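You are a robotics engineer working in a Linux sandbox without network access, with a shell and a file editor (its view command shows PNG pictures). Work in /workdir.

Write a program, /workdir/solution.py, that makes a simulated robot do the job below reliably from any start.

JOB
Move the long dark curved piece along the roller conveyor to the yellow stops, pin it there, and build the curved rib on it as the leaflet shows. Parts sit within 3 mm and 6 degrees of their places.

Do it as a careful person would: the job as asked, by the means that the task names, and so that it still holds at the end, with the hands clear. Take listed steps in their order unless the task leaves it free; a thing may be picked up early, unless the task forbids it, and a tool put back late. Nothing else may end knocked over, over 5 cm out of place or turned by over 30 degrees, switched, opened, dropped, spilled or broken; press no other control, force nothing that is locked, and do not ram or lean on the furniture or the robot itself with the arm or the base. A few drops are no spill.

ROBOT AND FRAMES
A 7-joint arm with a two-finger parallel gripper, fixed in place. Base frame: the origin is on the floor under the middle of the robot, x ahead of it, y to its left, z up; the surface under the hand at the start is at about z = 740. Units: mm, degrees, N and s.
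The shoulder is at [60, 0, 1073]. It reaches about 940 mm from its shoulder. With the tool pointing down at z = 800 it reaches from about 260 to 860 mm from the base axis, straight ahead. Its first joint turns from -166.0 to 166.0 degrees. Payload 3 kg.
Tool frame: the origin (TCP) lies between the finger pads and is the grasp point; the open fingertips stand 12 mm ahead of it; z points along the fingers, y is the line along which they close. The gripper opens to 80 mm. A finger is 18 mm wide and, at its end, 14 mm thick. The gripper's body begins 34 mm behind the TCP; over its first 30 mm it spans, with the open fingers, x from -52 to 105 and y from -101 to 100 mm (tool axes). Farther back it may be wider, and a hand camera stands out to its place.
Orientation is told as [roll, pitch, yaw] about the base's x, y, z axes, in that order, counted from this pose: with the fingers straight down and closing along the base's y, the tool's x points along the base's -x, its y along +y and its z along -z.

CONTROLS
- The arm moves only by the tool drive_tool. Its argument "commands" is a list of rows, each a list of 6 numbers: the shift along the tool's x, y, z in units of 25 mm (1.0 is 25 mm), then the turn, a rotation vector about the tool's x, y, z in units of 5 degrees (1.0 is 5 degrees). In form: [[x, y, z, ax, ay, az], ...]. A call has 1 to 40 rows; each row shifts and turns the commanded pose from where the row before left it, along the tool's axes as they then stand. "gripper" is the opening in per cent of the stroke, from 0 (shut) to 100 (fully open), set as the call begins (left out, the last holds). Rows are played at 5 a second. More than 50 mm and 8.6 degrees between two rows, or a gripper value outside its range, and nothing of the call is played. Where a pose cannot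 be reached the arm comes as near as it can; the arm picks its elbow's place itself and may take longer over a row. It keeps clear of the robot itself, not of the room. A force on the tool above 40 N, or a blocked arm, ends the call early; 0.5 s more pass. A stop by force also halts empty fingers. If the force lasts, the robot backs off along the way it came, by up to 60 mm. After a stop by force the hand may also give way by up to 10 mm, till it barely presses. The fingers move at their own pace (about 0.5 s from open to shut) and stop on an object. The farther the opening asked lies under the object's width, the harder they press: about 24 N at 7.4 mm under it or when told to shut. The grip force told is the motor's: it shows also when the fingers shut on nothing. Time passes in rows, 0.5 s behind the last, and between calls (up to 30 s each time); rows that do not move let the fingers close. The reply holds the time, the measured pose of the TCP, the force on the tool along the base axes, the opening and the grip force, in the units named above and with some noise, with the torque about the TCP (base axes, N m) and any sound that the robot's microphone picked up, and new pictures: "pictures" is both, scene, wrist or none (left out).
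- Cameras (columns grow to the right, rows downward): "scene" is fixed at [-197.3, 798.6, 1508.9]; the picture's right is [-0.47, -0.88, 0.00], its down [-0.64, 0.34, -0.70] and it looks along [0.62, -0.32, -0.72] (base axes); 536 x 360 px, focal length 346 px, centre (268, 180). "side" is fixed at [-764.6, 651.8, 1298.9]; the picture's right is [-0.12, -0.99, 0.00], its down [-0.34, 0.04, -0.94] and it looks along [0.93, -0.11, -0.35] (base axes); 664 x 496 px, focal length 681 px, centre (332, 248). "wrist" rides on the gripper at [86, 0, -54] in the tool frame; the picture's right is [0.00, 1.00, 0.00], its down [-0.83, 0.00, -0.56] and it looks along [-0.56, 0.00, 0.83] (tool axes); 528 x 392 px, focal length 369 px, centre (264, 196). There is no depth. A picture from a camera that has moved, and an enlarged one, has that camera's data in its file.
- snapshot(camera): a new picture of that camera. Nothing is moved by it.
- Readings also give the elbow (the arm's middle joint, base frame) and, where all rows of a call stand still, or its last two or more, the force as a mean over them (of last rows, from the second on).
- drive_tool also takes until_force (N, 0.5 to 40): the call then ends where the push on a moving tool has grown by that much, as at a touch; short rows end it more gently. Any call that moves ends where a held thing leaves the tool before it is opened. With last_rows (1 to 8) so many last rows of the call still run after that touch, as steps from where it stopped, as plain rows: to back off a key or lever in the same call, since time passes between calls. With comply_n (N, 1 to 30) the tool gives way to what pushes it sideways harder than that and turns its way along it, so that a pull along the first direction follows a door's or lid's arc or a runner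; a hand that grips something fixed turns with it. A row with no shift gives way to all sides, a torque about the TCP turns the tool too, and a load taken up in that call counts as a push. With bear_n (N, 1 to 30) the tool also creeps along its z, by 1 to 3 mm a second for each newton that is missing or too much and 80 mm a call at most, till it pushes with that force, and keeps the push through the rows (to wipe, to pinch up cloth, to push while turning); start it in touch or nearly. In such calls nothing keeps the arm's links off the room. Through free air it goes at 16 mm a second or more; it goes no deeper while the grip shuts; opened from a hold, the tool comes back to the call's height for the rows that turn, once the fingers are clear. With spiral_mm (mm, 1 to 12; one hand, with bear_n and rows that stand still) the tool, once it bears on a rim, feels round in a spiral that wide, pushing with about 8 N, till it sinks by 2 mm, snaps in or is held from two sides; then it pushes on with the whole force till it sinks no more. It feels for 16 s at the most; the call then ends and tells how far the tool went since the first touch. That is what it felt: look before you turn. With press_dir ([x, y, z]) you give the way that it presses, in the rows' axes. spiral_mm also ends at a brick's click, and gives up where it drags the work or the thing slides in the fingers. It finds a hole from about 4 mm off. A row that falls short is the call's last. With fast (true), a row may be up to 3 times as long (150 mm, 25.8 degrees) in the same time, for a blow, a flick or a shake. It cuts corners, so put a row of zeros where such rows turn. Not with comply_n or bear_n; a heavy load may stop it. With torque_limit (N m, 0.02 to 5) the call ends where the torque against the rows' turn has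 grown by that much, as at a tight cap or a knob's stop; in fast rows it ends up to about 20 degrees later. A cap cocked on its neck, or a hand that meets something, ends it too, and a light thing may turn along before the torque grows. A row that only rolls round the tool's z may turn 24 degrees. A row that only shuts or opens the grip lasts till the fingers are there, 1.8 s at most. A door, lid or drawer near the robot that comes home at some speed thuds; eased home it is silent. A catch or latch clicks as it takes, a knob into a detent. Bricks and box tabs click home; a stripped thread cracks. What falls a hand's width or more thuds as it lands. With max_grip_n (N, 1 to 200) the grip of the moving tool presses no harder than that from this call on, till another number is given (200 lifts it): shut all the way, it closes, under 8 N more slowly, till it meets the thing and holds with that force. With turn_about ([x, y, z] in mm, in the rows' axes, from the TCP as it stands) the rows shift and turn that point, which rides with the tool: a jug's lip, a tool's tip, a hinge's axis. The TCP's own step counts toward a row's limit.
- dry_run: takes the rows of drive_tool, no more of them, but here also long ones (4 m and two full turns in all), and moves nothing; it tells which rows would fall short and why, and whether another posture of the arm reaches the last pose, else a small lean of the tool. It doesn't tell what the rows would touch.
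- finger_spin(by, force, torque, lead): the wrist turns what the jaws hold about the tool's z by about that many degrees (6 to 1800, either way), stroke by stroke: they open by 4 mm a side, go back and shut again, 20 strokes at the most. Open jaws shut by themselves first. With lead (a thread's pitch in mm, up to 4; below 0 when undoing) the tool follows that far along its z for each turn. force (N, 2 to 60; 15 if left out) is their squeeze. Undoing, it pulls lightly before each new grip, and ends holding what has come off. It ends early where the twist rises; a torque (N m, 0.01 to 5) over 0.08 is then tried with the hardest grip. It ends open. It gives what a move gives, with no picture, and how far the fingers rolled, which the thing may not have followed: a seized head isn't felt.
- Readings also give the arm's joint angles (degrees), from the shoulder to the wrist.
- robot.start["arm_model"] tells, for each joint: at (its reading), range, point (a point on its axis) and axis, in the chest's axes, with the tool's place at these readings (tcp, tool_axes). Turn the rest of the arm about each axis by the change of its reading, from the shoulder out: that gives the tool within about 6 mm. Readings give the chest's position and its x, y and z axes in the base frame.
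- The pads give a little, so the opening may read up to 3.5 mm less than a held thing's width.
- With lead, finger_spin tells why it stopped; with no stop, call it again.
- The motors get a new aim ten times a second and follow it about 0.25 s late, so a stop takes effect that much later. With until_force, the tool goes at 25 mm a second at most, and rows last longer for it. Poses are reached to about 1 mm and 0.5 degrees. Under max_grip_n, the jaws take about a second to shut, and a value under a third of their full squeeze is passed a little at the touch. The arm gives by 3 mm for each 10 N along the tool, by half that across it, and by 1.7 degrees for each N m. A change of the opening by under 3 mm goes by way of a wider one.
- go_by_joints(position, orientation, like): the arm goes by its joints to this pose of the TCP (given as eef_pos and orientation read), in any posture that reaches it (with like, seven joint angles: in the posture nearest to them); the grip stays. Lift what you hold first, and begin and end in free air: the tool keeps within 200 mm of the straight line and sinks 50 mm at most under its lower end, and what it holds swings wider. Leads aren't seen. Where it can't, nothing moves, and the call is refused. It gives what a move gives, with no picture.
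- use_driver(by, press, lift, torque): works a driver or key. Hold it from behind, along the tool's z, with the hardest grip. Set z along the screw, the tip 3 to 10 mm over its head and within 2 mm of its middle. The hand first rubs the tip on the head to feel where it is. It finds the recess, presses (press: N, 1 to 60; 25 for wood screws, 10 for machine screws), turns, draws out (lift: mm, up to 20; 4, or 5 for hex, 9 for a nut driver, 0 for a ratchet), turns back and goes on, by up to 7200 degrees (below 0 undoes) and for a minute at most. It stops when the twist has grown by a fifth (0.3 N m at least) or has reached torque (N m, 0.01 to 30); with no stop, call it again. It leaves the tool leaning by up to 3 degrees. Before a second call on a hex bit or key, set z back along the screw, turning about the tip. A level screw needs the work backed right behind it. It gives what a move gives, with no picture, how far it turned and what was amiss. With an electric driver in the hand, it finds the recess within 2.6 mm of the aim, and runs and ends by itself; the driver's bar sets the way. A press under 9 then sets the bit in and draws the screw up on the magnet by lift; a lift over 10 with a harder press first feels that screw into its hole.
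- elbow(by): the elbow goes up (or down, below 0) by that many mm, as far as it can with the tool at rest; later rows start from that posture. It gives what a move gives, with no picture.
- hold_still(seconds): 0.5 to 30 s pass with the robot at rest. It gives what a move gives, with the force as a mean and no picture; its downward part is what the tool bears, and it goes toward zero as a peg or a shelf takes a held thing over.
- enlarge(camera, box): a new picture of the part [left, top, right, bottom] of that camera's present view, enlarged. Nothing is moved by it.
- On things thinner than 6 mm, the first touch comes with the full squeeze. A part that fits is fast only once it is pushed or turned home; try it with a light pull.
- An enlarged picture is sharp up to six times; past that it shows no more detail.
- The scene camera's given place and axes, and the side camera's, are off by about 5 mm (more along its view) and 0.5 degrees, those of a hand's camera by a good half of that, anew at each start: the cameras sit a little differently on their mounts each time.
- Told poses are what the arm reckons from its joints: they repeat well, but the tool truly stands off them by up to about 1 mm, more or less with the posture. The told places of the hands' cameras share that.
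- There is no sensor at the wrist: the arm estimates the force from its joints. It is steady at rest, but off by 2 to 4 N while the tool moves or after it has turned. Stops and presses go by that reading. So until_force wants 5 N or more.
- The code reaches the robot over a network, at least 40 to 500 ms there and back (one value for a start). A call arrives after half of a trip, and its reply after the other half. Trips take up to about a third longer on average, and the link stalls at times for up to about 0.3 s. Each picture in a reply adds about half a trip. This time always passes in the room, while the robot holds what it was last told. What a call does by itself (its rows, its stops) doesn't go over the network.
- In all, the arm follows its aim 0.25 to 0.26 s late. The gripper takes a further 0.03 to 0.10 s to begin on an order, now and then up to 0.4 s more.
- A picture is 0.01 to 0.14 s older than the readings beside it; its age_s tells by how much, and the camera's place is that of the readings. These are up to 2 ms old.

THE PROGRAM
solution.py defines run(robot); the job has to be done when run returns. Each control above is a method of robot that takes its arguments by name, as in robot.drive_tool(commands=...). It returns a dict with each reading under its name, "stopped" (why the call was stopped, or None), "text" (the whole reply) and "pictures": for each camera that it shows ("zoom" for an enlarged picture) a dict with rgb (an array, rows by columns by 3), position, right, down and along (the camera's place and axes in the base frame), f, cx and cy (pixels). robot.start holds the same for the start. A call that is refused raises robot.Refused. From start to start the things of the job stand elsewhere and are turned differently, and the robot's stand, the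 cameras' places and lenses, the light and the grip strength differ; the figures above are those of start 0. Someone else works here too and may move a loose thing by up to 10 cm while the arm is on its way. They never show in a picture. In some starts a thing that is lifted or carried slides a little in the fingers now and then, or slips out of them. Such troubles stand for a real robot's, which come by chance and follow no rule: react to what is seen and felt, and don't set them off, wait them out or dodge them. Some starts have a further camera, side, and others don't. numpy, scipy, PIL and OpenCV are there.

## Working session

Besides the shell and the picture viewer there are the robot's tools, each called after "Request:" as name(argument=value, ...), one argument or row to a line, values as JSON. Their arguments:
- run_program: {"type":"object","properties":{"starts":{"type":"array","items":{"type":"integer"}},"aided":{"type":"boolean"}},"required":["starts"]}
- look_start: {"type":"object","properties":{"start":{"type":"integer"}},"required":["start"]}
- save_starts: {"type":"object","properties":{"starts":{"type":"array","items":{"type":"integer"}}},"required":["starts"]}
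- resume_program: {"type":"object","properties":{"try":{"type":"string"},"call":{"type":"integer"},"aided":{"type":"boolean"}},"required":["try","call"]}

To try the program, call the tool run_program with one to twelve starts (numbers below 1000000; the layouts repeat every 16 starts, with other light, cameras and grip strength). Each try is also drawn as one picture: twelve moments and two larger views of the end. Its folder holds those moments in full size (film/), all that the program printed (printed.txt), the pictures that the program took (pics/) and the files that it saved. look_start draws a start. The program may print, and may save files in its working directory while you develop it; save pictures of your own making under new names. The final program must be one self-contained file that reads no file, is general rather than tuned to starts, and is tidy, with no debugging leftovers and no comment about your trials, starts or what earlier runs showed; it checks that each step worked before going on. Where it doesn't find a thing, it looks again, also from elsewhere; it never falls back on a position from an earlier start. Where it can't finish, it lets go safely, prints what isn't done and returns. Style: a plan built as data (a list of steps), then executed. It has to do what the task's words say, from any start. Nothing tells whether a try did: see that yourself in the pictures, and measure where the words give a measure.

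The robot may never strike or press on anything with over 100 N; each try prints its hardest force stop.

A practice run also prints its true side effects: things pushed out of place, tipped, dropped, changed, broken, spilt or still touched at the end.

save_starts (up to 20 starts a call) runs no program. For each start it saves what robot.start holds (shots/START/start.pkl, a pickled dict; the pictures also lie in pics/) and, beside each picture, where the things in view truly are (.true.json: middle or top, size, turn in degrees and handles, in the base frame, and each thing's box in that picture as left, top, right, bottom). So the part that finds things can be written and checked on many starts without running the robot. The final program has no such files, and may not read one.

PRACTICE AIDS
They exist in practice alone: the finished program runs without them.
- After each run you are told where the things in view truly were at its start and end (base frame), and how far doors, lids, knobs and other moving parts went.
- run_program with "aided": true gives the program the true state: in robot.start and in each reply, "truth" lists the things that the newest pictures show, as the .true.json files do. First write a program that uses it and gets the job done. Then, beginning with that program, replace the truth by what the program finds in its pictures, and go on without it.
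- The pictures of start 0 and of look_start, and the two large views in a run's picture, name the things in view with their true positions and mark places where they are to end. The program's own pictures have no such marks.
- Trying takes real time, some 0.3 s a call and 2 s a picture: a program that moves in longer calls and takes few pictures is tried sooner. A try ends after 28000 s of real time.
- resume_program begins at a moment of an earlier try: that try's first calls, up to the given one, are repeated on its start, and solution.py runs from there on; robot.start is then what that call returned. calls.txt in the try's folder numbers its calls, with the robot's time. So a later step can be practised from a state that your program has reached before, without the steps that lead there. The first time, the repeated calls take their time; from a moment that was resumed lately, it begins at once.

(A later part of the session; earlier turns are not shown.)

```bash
        return max(map(strain, tools[1:])) if clear > 0 else np.inf, tools[-1]

    if LONG.distance(piece.pose, goal) > step.within:
        _, grip = worker.choose_grip(piece, LONG.grips, outlook)
        if not grip:
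            raise Trouble("the long piece cannot be gripped as it lies")
        worker.grasp(piece, grip)
        worker.arm.move(*[raised(pose, piece.pose[2, 3] - pose[2, 3]) @ inverse(worker.in_hand) for pose in route],
                        step=step.pace)
        worker.release()
        piece.pose = raised(levelled(piece.pose), goal[2, 3] - piece.pose[2, 3])
        worker.measure(piece, [worker.arm.look()] + worker.look_at(piece.middle, 300, (0, 25)), (4, 4, 0.3, 0, 0, 2), 5.0)
    if LONG.distance(piece.pose, goal) > step.within:
        raise Trouble("the long piece has not come to its place")
    return piece


def fit(worker, step):
    """Picks up a part, seats it in its host and lets go."""
    kind, host, arm = step.kind, worker.done[step.host], worker.arm
    for part in worker.loose(kind):
        if part.sits_at(host.pose @ step.seat):
            return part

    def outlook(part, in_hand, width):
        ground, seats = worker.ground(2, part), [host.pose @ step.seat @ spin for spin in kind.alike]
        if ground.gap(seats[0], kind.skin) > -kind.tab - 2.5:
            for tool in sorted((seat @ inverse(in_hand) for seat in seats), key=strain):
                if strain(tool) < np.inf and ground.gap(tool, hand_points(width + RELEASE_PLAY)) > 1.5:
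                    return strain(tool), tool
        return np.inf, None

    def seated_tool():
        _, tool = outlook(worker.held, worker.in_hand, arm.width)
        if tool is None:
            raise Trouble(f"the {kind.name} cannot be seated as it is held")
        return tool

    worker.pick_up(kind, outlook)
    part = worker.held
    for _ in range(3):
        aside = host.pose @ shift(y=-step.aside) @ inverse(host.pose)
        worker.travel(raised(aside @ seated_tool(), kind.tab + SAG + TRAVEL_MARGIN + 2))
        worker.measure(host, [worker.look_in_hand()], (1.5, 1.5, 1, 0, 0, 0.5))
        target = seated_tool()
        arm.go(raised(target, kind.tab + 8), step=10)
        arm.lower(target[2, 3] - 12, 14.0)
        if arm.pose[2, 3] > target[2, 3] + 1.5:
            arm.feel_in()
        if arm.pose[2, 3] < target[2, 3] + 2:
            break
        arm.go(raised(arm.pose, 12), step=8)
    else:
        raise Trouble(f"the {kind.name} does not go in")
    worker.release()
    check_seat(worker, step, part, [arm.look()])
    return part


def check_seat(worker, step, part, views):
    """Raises a trouble unless the views show the part in the step's seat."""
    part.pose = seat = (worker.done[step.host].pose if step.host else worker.station) @ step.seat
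    worker.measure(part, views, (1, 1, 2, 2, 2, 1), least=0.5)
    if not part.sits_at(seat):
        worker.forget(part)
        raise Trouble(f"the {part.kind.name} is not in its seat")
    part.pose = levelled(part.pose)


def inspect(worker, step):
    """Looks along the rib and checks each part that has been fitted."""
    views = [view for x in (-110, 0, 110)
             for view in worker.look_at(apply(worker.station, [x, 20, 30]), 240, (0, -10))]
    last_steps = {worker.done[earlier.name]: earlier for earlier in PLAN if worker.done.get(earlier.name)}
    for part, earlier in last_steps.items():
        check_seat(worker, earlier, part, views)


# ---------------------------------------------------------------- the plan

@dataclass
class Step:
    """One step of the plan.

    seat: where its part goes, in the frame of the part of the step `host`, or else of the station.
    aside: how far short of the seat a part that would hide its host is held for the last look.
    via, pace, within: a slide's way point, its length a row and how near it has to come.
    """
    name: str
    action: callable
    kind: Kind = None
    seat: np.ndarray = None
    host: str = ""
    aside: float = 0.0
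    via: np.ndarray = None
    pace: float = 0.0
    within: float = 0.0


BASE, TOP = "long piece to the stops", "short strip"
PLAN = [
    Step("find the fixture", find_station),
    Step("long piece onto the plate", slide, LONG, shift(-45, 1), via=shift(-250, 1), pace=16, within=70),
    Step(BASE, slide, LONG, LONG_SEAT, via=shift(-6, -3) @ LONG_SEAT, pace=5, within=2),
    *[Step(f"pin {n}", fit, PIN, on_arc(length, THICK), BASE) for n, length in enumerate(PIN_ARCS[::-1], 1)],
    *[Step(f"web {n}", fit, WEB, on_arc(length, THICK) @ turn(z=90), BASE) for n, length in enumerate(WEB_ARCS[::-1], 1)],
    Step("check the pins and webs", inspect),
    Step(TOP, fit, STRIP, shift(z=THICK + 40), BASE, aside=50),
    *[Step(f"lug {n}", fit, LUG, on_arc(length, THICK), TOP) for n, length in enumerate(LUG_ARCS[::-2], 1)],
    Step("lifting eye", fit, EYE, on_arc(LUG_ARCS[1], THICK), TOP),
    Step("check the rib", inspect),
]
MOST_TRIES = 5


def run(robot):
    """Does the first step of the plan that is not done, until all are or one has been tried too often."""
    worker, tries = Worker(robot), collections.Counter()
    while left := [step for step in PLAN if step.name not in worker.done]:
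        step = left[0]
        tries[step.name] += 1
        if tries[step.name] > MOST_TRIES:
            print("Not done:", ", ".join(step.name for step in left))
            return
        try:
            placed = step.action(worker, step)
            worker.done[step.name] = placed
        except (Trouble, robot.Refused) as trouble:
            print(f"{step.name}: {trouble}")
            try:
                worker.recover()
            except (Trouble, robot.Refused) as trouble:
                print(f"recovering: {trouble}")
    print("The rib is built.")
E
python3 - <<'E'
from edit import *
cut('tail.py','def _state(w):','def _wrap(','''def _state(w):
    return dict(call=_D["ncalls"], mount=w.arm.mount, station=w.station, parts=[(p.kind.name, p.pose) for p in w.parts],
                missing=[(p.kind.name, p.pose) for p in w.missing], done={k: p and w.parts.index(p) for k, p in w.done.items()})
_D["ncalls"] = -1
_reaches = Arm.reaches
def _rc(self, *t):
    ok = _reaches(self, *t); _D["ncalls"] += 1
    if not ok: print("   dry_run: short")
    return ok
Arm.reaches = _rc
_grasp = Worker.grasp
def _gr(self, part, grip):
    print(f"   GRASP {part.kind.name} at {_rel(part.pose)} grip {untwist(grip.tool @ DOWN)} w {grip.width:.1f} cost {grip.cost:.1f} play {grip.play} feel {grip.feel}")
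    return _grasp(self, part, grip)
Worker.grasp = _gr
_examine = Worker.examine
def _ex(self, sought, guess, view):
    n = len(_D["views"]); st = _state(self); out = _examine(self, sought, guess, view)
    _D.setdefault("exams", []).append(dict(kind=sought.kind.name, hint=sought.pose, guess=guess, views=[view.n] + list(range(n, len(_D["views"]))), out=out, state=st, call=len(_D["calls"]) - 1))
    print(f"   EXAM#{len(_D['exams'])-1} {sought.kind.name} guess {_rel(guess)} ->", None if out is None else _rel(out))
    return out
Worker.examine = _ex
_sight = Worker.sightings
def _sg(self, view, sought):
    _D["quiet"] = True; out = _sight(self, view, sought); _D["quiet"] = False
    _D.setdefault("sights", []).append(dict(kind=sought.kind.name, hint=sought.pose, view=view.n, out=out, state=_state(self), call=len(_D["calls"]) - 1))
    print(f"   SIGHT#{len(_D['sights'])-1} {sought.kind.name} v{view.n}:", [_rel(p)[:3].round().tolist() for p in out[:5]], f"cpu {_time.process_time():.0f}")
    return out
Worker.sightings = _sg
''')
sub('tail.py','    r = _read(self, reply)\n','    r = _read(self, reply); _D["ncalls"] += 1\n')
sub('tail.py','''    print(f"   fit#''','''    if not _D.get("quiet"): print(f"   fit#''')
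sub('tail.py','''moved {untwist(inverse(pose if about is None else about) @ out[0] @ inverse(pose) @ (pose if about is None else about))}")''','''moved {untwist(inverse(pose if about is None else about) @ out[0] @ inverse(pose) @ (pose if about is None else about))}")''')
sub('tail.py','''(call {len(_D['calls'])-1}, cpu''','''(call {_D['ncalls']}, cpu''')
sub('tail.py','; worker.arm.look(); raise','; raise')
sub('tail.py','''print(" " * 1600 + ".")''','''print("." + " " * 1700 + ".")''')
sub('tail.py','''print("TROUBLES", _D.get("troubles"),''','''print("TROUBLES", [t[:70] for t in _D.get("troubles", [])], "LEFT", [s.name for s in PLAN if s.name not in _w.done],''')
sub('tail.py','''        _D["w"] = None
        _pk''','''        _w, _D["w"] = _D["w"], None
        _pk''')
open('res.py','w').write('''"""res.py run 'step name' [nth] -> x_res.py with the state at that step; prints the call to resume from"""
import sys
from show import *
D=logof(sys.argv[1]); st=[s for n,s in D['states'] if n==sys.argv[2]][int(sys.argv[3]) if len(sys.argv)>3 else 0]
L=lambda a: 'np.array(%r)'%np.round(a,7).tolist()
P=lambda ps: ', '.join('Part(_KINDS[%r],%s)'%(k,L(p)) for k,p in ps)
open('x_res.py','w').write(f"""
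_KINDS={{k.name:k for k in KINDS}}
_wi0=Worker.__init__
def _wi1(self,robot):
    _D["ncalls"]={st['call']-1}
    _wi0(self,robot); self.arm.mount={L(st['mount'])}; self.station={L(st['station'])}
    self.parts=[{P(st['parts'])}]; self.missing=[{P(st['missing'])}]
    self.done={{k:None if i is None else self.parts[i] for k,i in {st['done']!r}.items()}}
Worker.__init__=_wi1
""")
print('call',st['call'])
''')
E
./build.sh && cat > a5.py <<'E'
import sys,time; sys.path.insert(0,'/workdir/dev')
t=time.time()
from final import *
print(time.time()-t)
np.set_printoptions(precision=2,suppress=True,linewidth=200)
print(len(hand_points(30)),[len(k.skin) for k in KINDS],[len(k.fine_skin) for k in KINDS],[len(k.grips) for k in KINDS])
for k in (PIN,WEB,LUG,EYE):
    for g in k.grips:
        if g.feel and g.cost==4:
            tool=k.rests[0].pose@g.tool
            H=apply(tool,hand_points(g.width)); F=apply(tool,FINGER_SKIN@turn(z=0)[:3,:3].T)
            print(k.name,tool[:3,3],'z',tool[:3,2],'x',tool[:3,0],'min',H[:,2].min().round(1),F[:,2].min().round(1),F[F[:,2].argmin()])
t=time.time(); g=Ground(np.eye(4),[Part(k,np.eye(4)) for k in KINDS],10); print(time.time()-t)
t=time.time(); g=Ground(np.eye(4),[Part(k,np.eye(4)) for k in KINDS],10); print(time.time()-t)
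t=time.time(); g.gap(np.eye(4),hand_points(30)); print(time.time()-t)
E
python3 a5.py
```

```text
1338 final.py
0.6088738441467285
2676 [2378, 618, 318, 1668, 271, 333] [30468, 3646, 4176, 19682, 3172, 4192] [34, 520, 88, 360, 52, 52]
locating pin [  0.   -16.59   2.  ] z [-0.    0.77 -0.64] x [-0.    0.64  0.77] min -12.3 -12.3 [ 14.   -13.57 -12.29]
locating pin [ -0.   -16.59   2.  ] z [-0.    0.77 -0.64] x [-0.   -0.64 -0.77] min -50.8 -12.3 [ -3.5  -13.57 -12.29]
web plate [  0.   -20.59   2.  ] z [-0.    0.77 -0.64] x [-0.    0.64  0.77] min -12.3 -12.3 [ 14.   -17.57 -12.29]
web plate [ -0.   -20.59   2.  ] z [-0.    0.77 -0.64] x [-0.   -0.64 -0.77] min -50.8 -12.3 [ -3.5  -17.57 -12.29]
fixing lug [  0.   -14.59   2.  ] z [-0.    0.77 -0.64] x [-0.    0.64  0.77] min -12.3 -12.3 [ 14.   -11.57 -12.29]
fixing lug [ -0.   -14.59   2.  ] z [-0.    0.77 -0.64] x [-0.   -0.64 -0.77] min -50.8 -12.3 [ -3.5  -11.57 -12.29]
lifting eye [  0.   -14.59   2.  ] z [-0.    0.77 -0.64] x [-0.    0.64  0.77] min -12.3 -12.3 [ 14.   -11.57 -12.29]
lifting eye [ -0.   -14.59   2.  ] z [-0.    0.77 -0.64] x [-0.   -0.64 -0.77] min -50.8 -12.3 [ -3.5  -11.57 -12.29]
0.02751612663269043
0.017172813415527344
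0.0005009174346923828
```

```bash
cd /workdir/dev && ls && cat p1_geometry.py p2_drawing.py
```

```text
a1.py
a2.py
a3.py
a4.py
a5.py
build.sh
cal0.npy
devlib.py
e1.py
e2.py
e3.py
edit.py
final.py
lib0.py
m1.py
m2.py
m3.py
m4.py
m5.py
m6.py
m7.py
m8.py
m9.py
mont.py
old
ortho.py
p1_geometry.py
p2_drawing.py
p3_vision.py
p4_arm.py
p5_job.py
res.py
show.py
tail.py
x1.py
x_dry.py
x_res.py
"""Builds the curved rib: slides the long piece to the stops, pins it, then fits webs, strip, lugs and eye.

Units are mm, degrees and N. A pose is a 4 x 4 matrix in the base frame unless its name says otherwise.
"""
import collections
import functools
import itertools
from dataclasses import dataclass, replace

import cv2
import numpy as np
from scipy import ndimage
from scipy.optimize import least_squares
from scipy.spatial.transform import Rotation


# ---------------------------------------------------------------- poses

UP = np.array([0.0, 0.0, 1.0])


def turn(x=0.0, y=0.0, z=0.0):
    """The pose that turns by a rotation vector."""
    pose = np.eye(4)
    pose[:3, :3] = cv2.Rodrigues(np.radians(np.array([x, y, z], float)))[0]
    return pose


def shift(x=0.0, y=0.0, z=0.0):
    pose = np.eye(4)
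    pose[:3, 3] = x, y, z
    return pose


def twist(six):
    return shift(*six[:3]) @ turn(*six[3:])


def untwist(pose):
    return np.r_[pose[:3, 3], Rotation.from_matrix(pose[:3, :3]).as_rotvec(degrees=True)]


def inverse(pose):
    result = np.eye(4)
    result[:3, :3] = pose[:3, :3].T
    result[:3, 3] = -pose[:3, :3].T @ pose[:3, 3]
    return result


def apply(pose, points):
    return np.asarray(points, float) @ pose[:3, :3].T + pose[:3, 3]


def apply_each(poses, points):
    """The points as each of many poses places them."""
    return points @ poses[..., :3, :3].swapaxes(-1, -2) + poses[..., None, :3, 3]


def unit(vectors):
    return vectors / np.maximum(np.linalg.norm(vectors, axis=-1, keepdims=True), 1e-9)


def heading(vector):
    return np.degrees(np.arctan2(vector[1], vector[0]))


def angle_between(a, b):
    return np.degrees(np.arccos(np.clip(unit(a) @ unit(b), -1, 1)))


def levelled(pose):
    return shift(*pose[:3, 3]) @ turn(z=heading(pose[:3, 0]))


def raised(pose, height):
    return shift(z=height) @ pose


def apart(a, b):
    """Distance and angle between two poses."""
    six = untwist(inverse(a) @ b)
    return np.linalg.norm(six[:3]), np.linalg.norm(six[3:])


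# ---------------------------------------------------------------- shapes

def rectangle(width, height, at=np.eye(4)):
    corners = np.array([[-1, -1, 0], [1, -1, 0], [1, 1, 0], [-1, 1, 0]]) * [width / 2, height / 2, 0]
    return apply(at, corners)[:, :2]


def arc(radius, start, end, x=0.0, y=0.0, count=25):
    angles = np.radians(np.linspace(start, end, count))
    return np.c_[x + radius * np.cos(angles), y + radius * np.sin(angles)]


def circle(radius, x=0.0, y=0.0):
    return arc(radius, 0, 360, x, y, 37)[:-1]


class Box:
    """A block that is only in the way; a shape is a list of boxes and prisms."""
    edges = np.zeros((0, 13))
    frame = np.eye(4)

    def __init__(self, x0, x1, y0, y1, z0, z1):
        self.low, self.high = np.array([x0, y0, z0], float), np.array([x1, y1, z1], float)

    def crossing(self, eye, points):
        """The rays from the points to the eye, and the shares of them at which they enter and leave the block."""
        rays = eye - points
        rays[np.abs(rays) < 1e-6] = 1e-6
        first, second = (self.low + 0.1 - points) / rays, (self.high - 0.1 - points) / rays
        enter = np.maximum(np.minimum(first, second).max(1), 0.7 / np.linalg.norm(rays, axis=1))
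        return rays, enter, np.minimum(np.maximum(first, second).min(1), 1)

    def hides(self, eye, points):
        _, enter, leave = self.crossing(eye, points)
        return leave > enter

    def skin(self, spacing):
        axes = [np.linspace(a, b, int((b - a) / spacing) + 2) for a, b in zip(self.low, self.high)]
        points = np.array(list(itertools.product(*axes)))
        return points[((points == self.low) | (points == self.high)).any(1)]


class Prism(Box):
    """An outline with holes, drawn out along the z of `frame`.

    `edges` names the edges that are sharp enough to be looked for: top rim, bottom rim, sides.
    """
    CELL = 0.25

    def __init__(self, outline, z0, z1, holes=(), edges="tbs", spacing=1.5, frame=np.eye(4)):
        self.loops = [np.asarray(outline, float)] + [hole[::-1] for hole in holes]
        self.frame = frame
        self.low, self.high = np.r_[self.loops[0].min(0) - 1, z0], np.r_[self.loops[0].max(0) + 1, z1]
        self.mask = np.zeros(np.ceil((self.high - self.low) / self.CELL).astype(int)[1::-1], np.uint8)
        for index, loop in enumerate(self.loops):
            cells = np.round(((loop - self.low[:2]) / self.CELL - 0.5) * 16).astype(np.int32)
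            cv2.fillPoly(self.mask, [cells], int(index == 0), shift=4)
        self.mask = cv2.erode(self.mask, np.ones((3, 3), np.uint8))
        self.edges = self.edge_rows(edges, spacing)

    def edge_rows(self, edges, spacing):
        """Rows of point, tangent, the normals of both faces, and 1 where the faces meet smoothly."""
        rows = [np.zeros((0, 13))]
        heights = np.arange(self.low[2] + 1.2, self.high[2] - 1.1, spacing)
        for loop in self.loops:
            steps = np.roll(loop, -1, 0) - loop
            normals = unit(np.c_[steps[:, 1], -steps[:, 0], np.zeros(len(loop))])
            for start, step, normal, before in zip(loop, steps, normals, np.roll(normals, 1, 0)):
                count = max(1, int(np.linalg.norm(step) / spacing))
                along = start + np.outer((np.arange(count) + 0.5) / count, step)
                for letter, z, face in (("t", self.high[2], 1), ("b", self.low[2], -1)):
                    if letter in edges:
                        rest = np.r_[z, unit(step), 0, normal, 0, 0, face, 0]
                        rows.append(np.c_[along, np.tile(rest, (count, 1))])
                if "s" in edges:
                    rest = np.r_[0, 0, 1, normal, before, normal @ before > 0.8]
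                    rows.append(np.c_[np.tile(start, (len(heights), 1)), heights, np.tile(rest, (len(heights), 1))])
        rows = np.vstack(rows)
        directions = rows[:, 3:12].reshape(-1, 3) @ self.frame[:3, :3].T
        return np.c_[apply(self.frame, rows[:, :3]), directions.reshape(-1, 9), rows[:, 12]]

    def hides(self, eye, points):
        rays, enter, leave = self.crossing(eye, points)
        through = np.flatnonzero(leave > enter)
        shares = enter[through, None] + (leave - enter)[through, None] * np.linspace(0, 1, 16)
        spots = points[through, None, :2] + shares[..., None] * rays[through, None, :2]
        cells = np.clip(((spots - self.low[:2]) / self.CELL).astype(int), 0, np.array(self.mask.shape[::-1]) - 1)
        hidden = np.zeros(len(points), bool)
        hidden[through] = self.mask[cells[..., 1], cells[..., 0]].any(1)
        return hidden

    def skin(self, spacing):
        ring = self.loops[0]
        ring = np.vstack([np.linspace(a, b, int(np.linalg.norm(b - a) / spacing) + 1, endpoint=False)
                          for a, b in zip(ring, np.roll(ring, -1, 0))])
        levels = np.linspace(self.low[2], self.high[2], int((self.high[2] - self.low[2]) / spacing) + 2)
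        stride = round(spacing / self.CELL)
        face = np.argwhere(self.mask[::stride, ::stride])[:, ::-1] * stride * self.CELL + self.low[:2]
        return apply(self.frame, [[x, y, z] for x, y in ring for z in levels]
                     + [[x, y, z] for x, y in face for z in levels[[0, -1]]])


def skin(shape, spacing):
    """Points all over a shape."""
    return np.vstack([solid.skin(spacing) for solid in shape])


# ---------------------------------------------------------------- the hand

DOWN = turn(y=180)
CAMERA_IN_TOOL = shift(86.1, 0, -54.2) @ turn(y=-34.23) @ turn(z=90)
SHOULDER = np.array([60.0, 0.0, 1073.0])
FINGER = [Prism([[0, -7], [8, -8], [12, -22], [12, -36], [25, -36], [25, -22], [14, -9], [14, 11.5], [0, 11.5]],
                -9, 9, edges="", frame=turn(z=90) @ turn(x=90))]
HAND_BODY = [Box(-20, 20, -102, 102, -110, -34), Box(-55, -32, -14, 14, -88, -44), Box(74, 110, -15, 15, -90, -49),
             Box(30, 74, -6, 6, -110, -72), Box(-48, 48, -48, 48, -170, -110)]
FINGER_SKIN, BODY_SKIN = skin(FINGER, 4.0), skin(HAND_BODY, 8.0)
PAD_HALF_WIDTH, PAD_END = 9.0, 11.5


def finger_poses(width):
    return [turn(z=angle) @ shift(y=width / 2) for angle in (0, 180)]


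def hand_points(width):
    return np.vstack([BODY_SKIN] + [apply(pose, FINGER_SKIN) for pose in finger_poses(width)])


# ---------------------------------------------------------------- the station and its parts
# The station's frame lies on the fit-up plate, midway between its pin holes; x runs with the conveyor.
# A part's frame has z upward as the part is fitted, from the face that it then rests on.

RADIUS = 450.0
THICK = 8.0
TABLE = -48.0
TABLE_HEIGHT = 740.0
WEB_ARCS, LUG_ARCS, PIN_ARCS = (-96, -32, 32, 96), (-64, 0, 64), (-156, 156)


def on_arc(length, z=0.0):
    """The pose on the rib's middle line, so far along it from its centre."""
    return shift(y=-RADIUS) @ turn(z=-np.degrees(length / RADIUS)) @ shift(y=RADIUS, z=z)


def band(half_length, holes):
    half = np.degrees(half_length / RADIUS)
    outline = np.vstack([arc(RADIUS + 17, 90 - half, 90 + half, y=-RADIUS, count=61),
                         arc(RADIUS - 17, 90 + half, 90 - half, y=-RADIUS, count=61)])
    slots = [rectangle(6.5, 18.5, on_arc(length)) for length in WEB_ARCS]
    return [Prism(outline, 0, THICK, slots + holes, spacing=1.8)]


def upright_plate(top, hole):
    """A plate with a tab under it, from its outline above the shoulders."""
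    tab = [[-17, 0], [-9, 0], [-9, -6.5], [9, -6.5], [9, 0], [17, 0]]
    return [Prism(np.vstack([tab, top]), -3, 3, [hole], frame=turn(x=90))]


LONG_SHAPE = band(175, [circle(5.2, *on_arc(length)[:2, 3]) for length in PIN_ARCS])
STRIP_SHAPE = band(116, [rectangle(18.5, 6.5, on_arc(length)) for length in LUG_ARCS])
WEB_SHAPE = upright_plate([[17, 40], [9, 40], [9, 46.5], [-9, 46.5], [-9, 40], [-17, 40]], circle(7, 0, 20))
LUG_SHAPE = upright_plate(arc(17, 0, 180, y=16), circle(5.5, 0, 16))
EYE_SHAPE = upright_plate(arc(17, 0, 180, y=34), circle(10, 0, 34))
PIN_SHAPE = [Prism(circle(9.45), 0, 27.3), Prism(circle(4.9), -14, 0, edges="s"), Prism(circle(2.5), -20, -14, edges="")]

STOPS = [(-130.0, 32.3), (130.0, 32.3), (176.9, -9.5)]
LONG_SEAT = shift(y=-on_arc(PIN_ARCS[0])[1, 3])
FIT_UP_PLATE = [Prism(rectangle(390, 130.4, shift(y=10.7)), -8, 0, [circle(5.15, x) for x in (-152.9, 152.9)], "t", 6.0)
                ] + [Prism(circle(5.7, x, y), 0, 7.7) for x, y in STOPS]
FURNITURE = [Box(-800, 475, -279, 440, -80, TABLE),
             Box(-639, 237, -59, 80, TABLE, -4), Box(-635, 195, -55, 76, -24, 0), Box(-639, 237, -75, 97, TABLE, -44),
             Box(-287, -103, -181, -138, TABLE, -37.5), Box(-299, -91, -181, -138, TABLE, -45),
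             Box(-59, 69, -181, -138, TABLE, -37.5), Box(-71, 81, -181, -138, TABLE, -45),
             Box(134, 211, -171, -142, TABLE, -14), Box(122, 223, -173, -142, TABLE, -45),
             Box(-533, -517, -190, -120, TABLE, -36), Box(-413, -397, -190, -120, TABLE, -36),
             ] + [Box(x - 4, x + 4, y - 4, y + 4, 0, 7.7) for x, y in STOPS]
LEAFLET_STAND = Box(-400, 200, 165, 440, TABLE, 280)


class Ground:
    """The heights of the furniture and of the given parts over the bench, each widened by a margin."""
    CORNER = np.array([-900, -400])
    SIZE = np.array([1500, 900])

    def __init__(self, station, parts, margin):
        self.back = inverse(station)
        heights = np.full(self.SIZE, -TABLE_HEIGHT, np.float32)
        for box in FURNITURE + [LEAFLET_STAND]:
            (x0, y0), (x1, y1) = self.cells(box.low), self.cells(box.high)
            heights[x0:x1, y0:y1] = np.maximum(heights[x0:x1, y0:y1], box.high[2])
        for part in parts:
            points = apply(self.back @ part.pose, part.kind.fine_skin)
            np.maximum.at(heights, self.cells(points), points[:, 2])
        self.heights = cv2.dilate(heights, np.ones((2 * margin + 1, 2 * margin + 1), np.uint8))

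    def cells(self, points):
        return tuple(np.clip(points[..., k] - self.CORNER[k], 0, self.SIZE[k] - 1).astype(int) for k in (0, 1))

    def gap(self, poses, points):
        """For each pose, how far the points that ride with it could go down before they meet something."""
        placed = apply_each(self.back @ np.asarray(poses), points)
        return (placed[..., 2] - self.heights[self.cells(placed)]).min(-1)


LANDMARKS = [("yellow", (x, y, 5.0)) for x, y in STOPS] + [
    ("yellow", (4.7, -159.5, -11.0)), ("red", (-41.3, -159.5, -20.0)), ("red", (50.7, -159.5, -20.0))]


@dataclass
class Rest:
    """A way for a part to rest on a level surface: its pose there and its outline as seen from above."""
    pose: np.ndarray
    outline: tuple
    turns: float = 360.0


def resting(shape, pose, turns=360.0):
    edges = np.vstack([solid.edges for solid in shape])
    rises = (edges[:, 6:12].reshape(-1, 2, 3) @ pose[2, :3]).T
    flat = np.abs(edges[:, 3:6] @ pose[2, :3]) < 0.5
    rim = np.where(edges[:, 12] > 0, (rises[0] > 0) ^ (rises[1] > 0), (rises.max(0) > 0.05) & (rises.min(0) < 0.5))
    edges = edges[flat & rim]
    return Rest(pose, (apply(pose, edges[:, :3]), edges[:, 3:6] @ pose[:3, :3].T), turns)


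@dataclass
class Grip:
    """A way to hold a part: the tool's pose in the part's frame, the width held and how much it is disliked.

    The hand comes down open by `play` more than the width. With `feel` it goes on till it touches.
    """
    tool: np.ndarray
    width: float
    cost: float
    feel: bool = False
    play: float = 14.0


def grips(places, spins, leans, width):
    """All grips at these (pose, cost) places, turned about the upright and leaning about the closing line."""
    return [Grip(place @ turn(z=spin) @ turn(y=lean) @ DOWN, width, cost + abs(lean) / 10)
            for (place, cost), spin, lean in itertools.product(places, spins, leans)]


def low_grips(rest, heights, width):
    """Grips on an upright part that lies on its side: the hand leans toward its top, a pad's corner all but down."""
    result = []
    for height, lean, side in itertools.product(heights, (50, 44, 38, 30), (-1, 1)):
        x, y, _ = apply(rest.pose, [0, 0, height])
        tool = (shift(x, y, 1.5) @ turn(z=heading(rest.pose[:3, 2])) @ turn(y=lean) @ turn(z=90 + 90 * side) @ DOWN
                @ shift(side * PAD_HALF_WIDTH, 0, -PAD_END))
        result.append(Grip(inverse(rest.pose) @ tool, width, 4 + (50 - lean) / 10 + abs(height - heights[0]) / 3, True))
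    return result


@dataclass(eq=False)
class Kind:
    """A kind of part.

    surface: points at which its colour is checked. tab: how deep it goes into its seat. alike: turns that leave
    it looking the same. rests: the first is how it is laid down, its top toward -y. racks: the slots that hold it.
    areas: where loose ones are first looked for. levels: the heights of what it may lie on. sight: from how far
    it is looked at.
    """
    name: str
    shape: list
    colour: str
    surface: np.ndarray
    tab: float
    grips: list
    alike: list
    rests: list
    racks: tuple = ()
    areas: tuple = ()
    levels: tuple = (TABLE + 2, 2.0, 55.0)
    sight: float = 200.0

    def skin(self):
        return skin(self.shape, 4.0)

    def fine_skin(self):
        return skin(self.shape, 1.0)

    def distance(self, a, b):
        """How far a part of this kind has to move from one pose to look as it does in the other."""
        return min(np.linalg.norm(apply(a, self.surface) - apply(b @ spin, self.surface), axis=1).max()
                   for spin in self.alike)


def plate_faces(xs, zs):
    rims = [[x, 0, z] for x in (-17, 17) for z in (3, 6, 9, 12, 15)]
    return np.array(list(itertools.product(xs, (-3, 3), zs)) + rims, float)


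def band_faces(half_length):
    return np.array([apply(on_arc(length), [0, y, z]) for length in range(-half_length, half_length + 1, 10)
                     for y in (-13, 13) for z in (0, THICK)])


def lying(shape, middle, half_thickness=3.0, turns=360.0):
    return resting(shape, shift(z=half_thickness) @ turn(x=90) @ shift(z=-middle), turns)


def in_rack(*places):
    return tuple(shift(x, -159.5, -37.3) @ turn(z=90) for x in places)


LEANS = (0, -6, 6, -12, 12, -18, 18, -24, 24)
HALF_TURNS = [turn(z=0), turn(z=180)]
LYING_PIN, LYING_WEB = lying(PIN_SHAPE, 12, 9.45), lying(WEB_SHAPE, 20, turns=180.0)
LYING_LUG, LYING_EYE = lying(LUG_SHAPE, 14), lying(EYE_SHAPE, 20)
PIN_SURFACE = np.array([[x, y, z] for x, y in circle(9.3)[::3] for z in (5, 13, 21)]
                       + [[x, y, 27.3] for x, y in circle(5)[::6]])

LONG = Kind("long curved piece", LONG_SHAPE, "", band_faces(170), 0.0,
            grips([(on_arc(length, 14), abs(length) / 40) for length in range(-160, 161, 20)], (0, 180), (0,), 34.0),
            [np.eye(4)], [resting(LONG_SHAPE, np.eye(4))], areas=[(-420, 0, 0)], levels=(0.0, TABLE), sight=280)
PIN = Kind("locating pin", PIN_SHAPE, "blue", PIN_SURFACE, 20.0,
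           grips([(shift(z=14), 0), (shift(z=19), 1), (shift(z=25), 3)], range(0, 360, 15),
                 (0, -10, 10, -20, 20, -32, 32), 19.0) + low_grips(LYING_PIN, (14, 18), 19.0),
           [turn(z=angle) for angle in range(0, 360, 15)],
           [LYING_PIN, resting(PIN_SHAPE, shift(z=20), 10.0), resting(PIN_SHAPE, shift(z=27.3) @ turn(x=180), 10.0)],
           areas=[(-30, -160, TABLE), (170, -160, TABLE)], levels=(TABLE + 2, 0.0))
WEB = Kind("web plate", WEB_SHAPE, "", plate_faces((-12, 12), (5, 15, 25, 35)), 7.5,
           grips([(shift(z=24), 0), (shift(z=32), 2)], (90, 270), LEANS, 34.0)
           + grips([(shift(z=24), 3), (shift(z=35), 4)], (0, 180), LEANS, 6.0) + low_grips(LYING_WEB, (26, 33), 34.0),
           HALF_TURNS, [LYING_WEB], racks=in_rack(-126.3, -172.3, -218.3, -264.3))
STRIP = Kind("short curved strip", STRIP_SHAPE, "", band_faces(110), 7.5,
             grips([(on_arc(length, z), abs(length) / 5 + z / 3) for length in (0, -10, 10, -20, 20)
                    for z in (3, 8, 11, 13.3)], (0, 180), LEANS, 34.0),
             [np.eye(4)], [resting(STRIP_SHAPE, np.eye(4))], areas=[(-460, -160, TABLE)],
             levels=(TABLE + 6, 2.0, 54.0), sight=240)
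LUG = Kind("fixing lug", LUG_SHAPE, "red", plate_faces((-11, -8, 8, 11), (4, 12, 22)), 7.5,
           grips([(shift(z=16), 0), (shift(z=21), 2)], (0, 180), LEANS, 6.0) + low_grips(LYING_LUG, (14, 16), 34.0),
           HALF_TURNS, [LYING_LUG], racks=in_rack(-41.3, 50.7))
EYE = Kind("lifting eye", EYE_SHAPE, "yellow", plate_faces((-13, -5, 5, 13), (4, 12, 20)), 7.5,
           grips([(shift(z=24), 0), (shift(z=30), 2)], (0, 180), LEANS, 6.0) + low_grips(LYING_EYE, (20, 27), 34.0),
           HALF_TURNS, [LYING_EYE], racks=in_rack(4.7))
KINDS = (LONG, PIN, WEB, STRIP, LUG, EYE)
```

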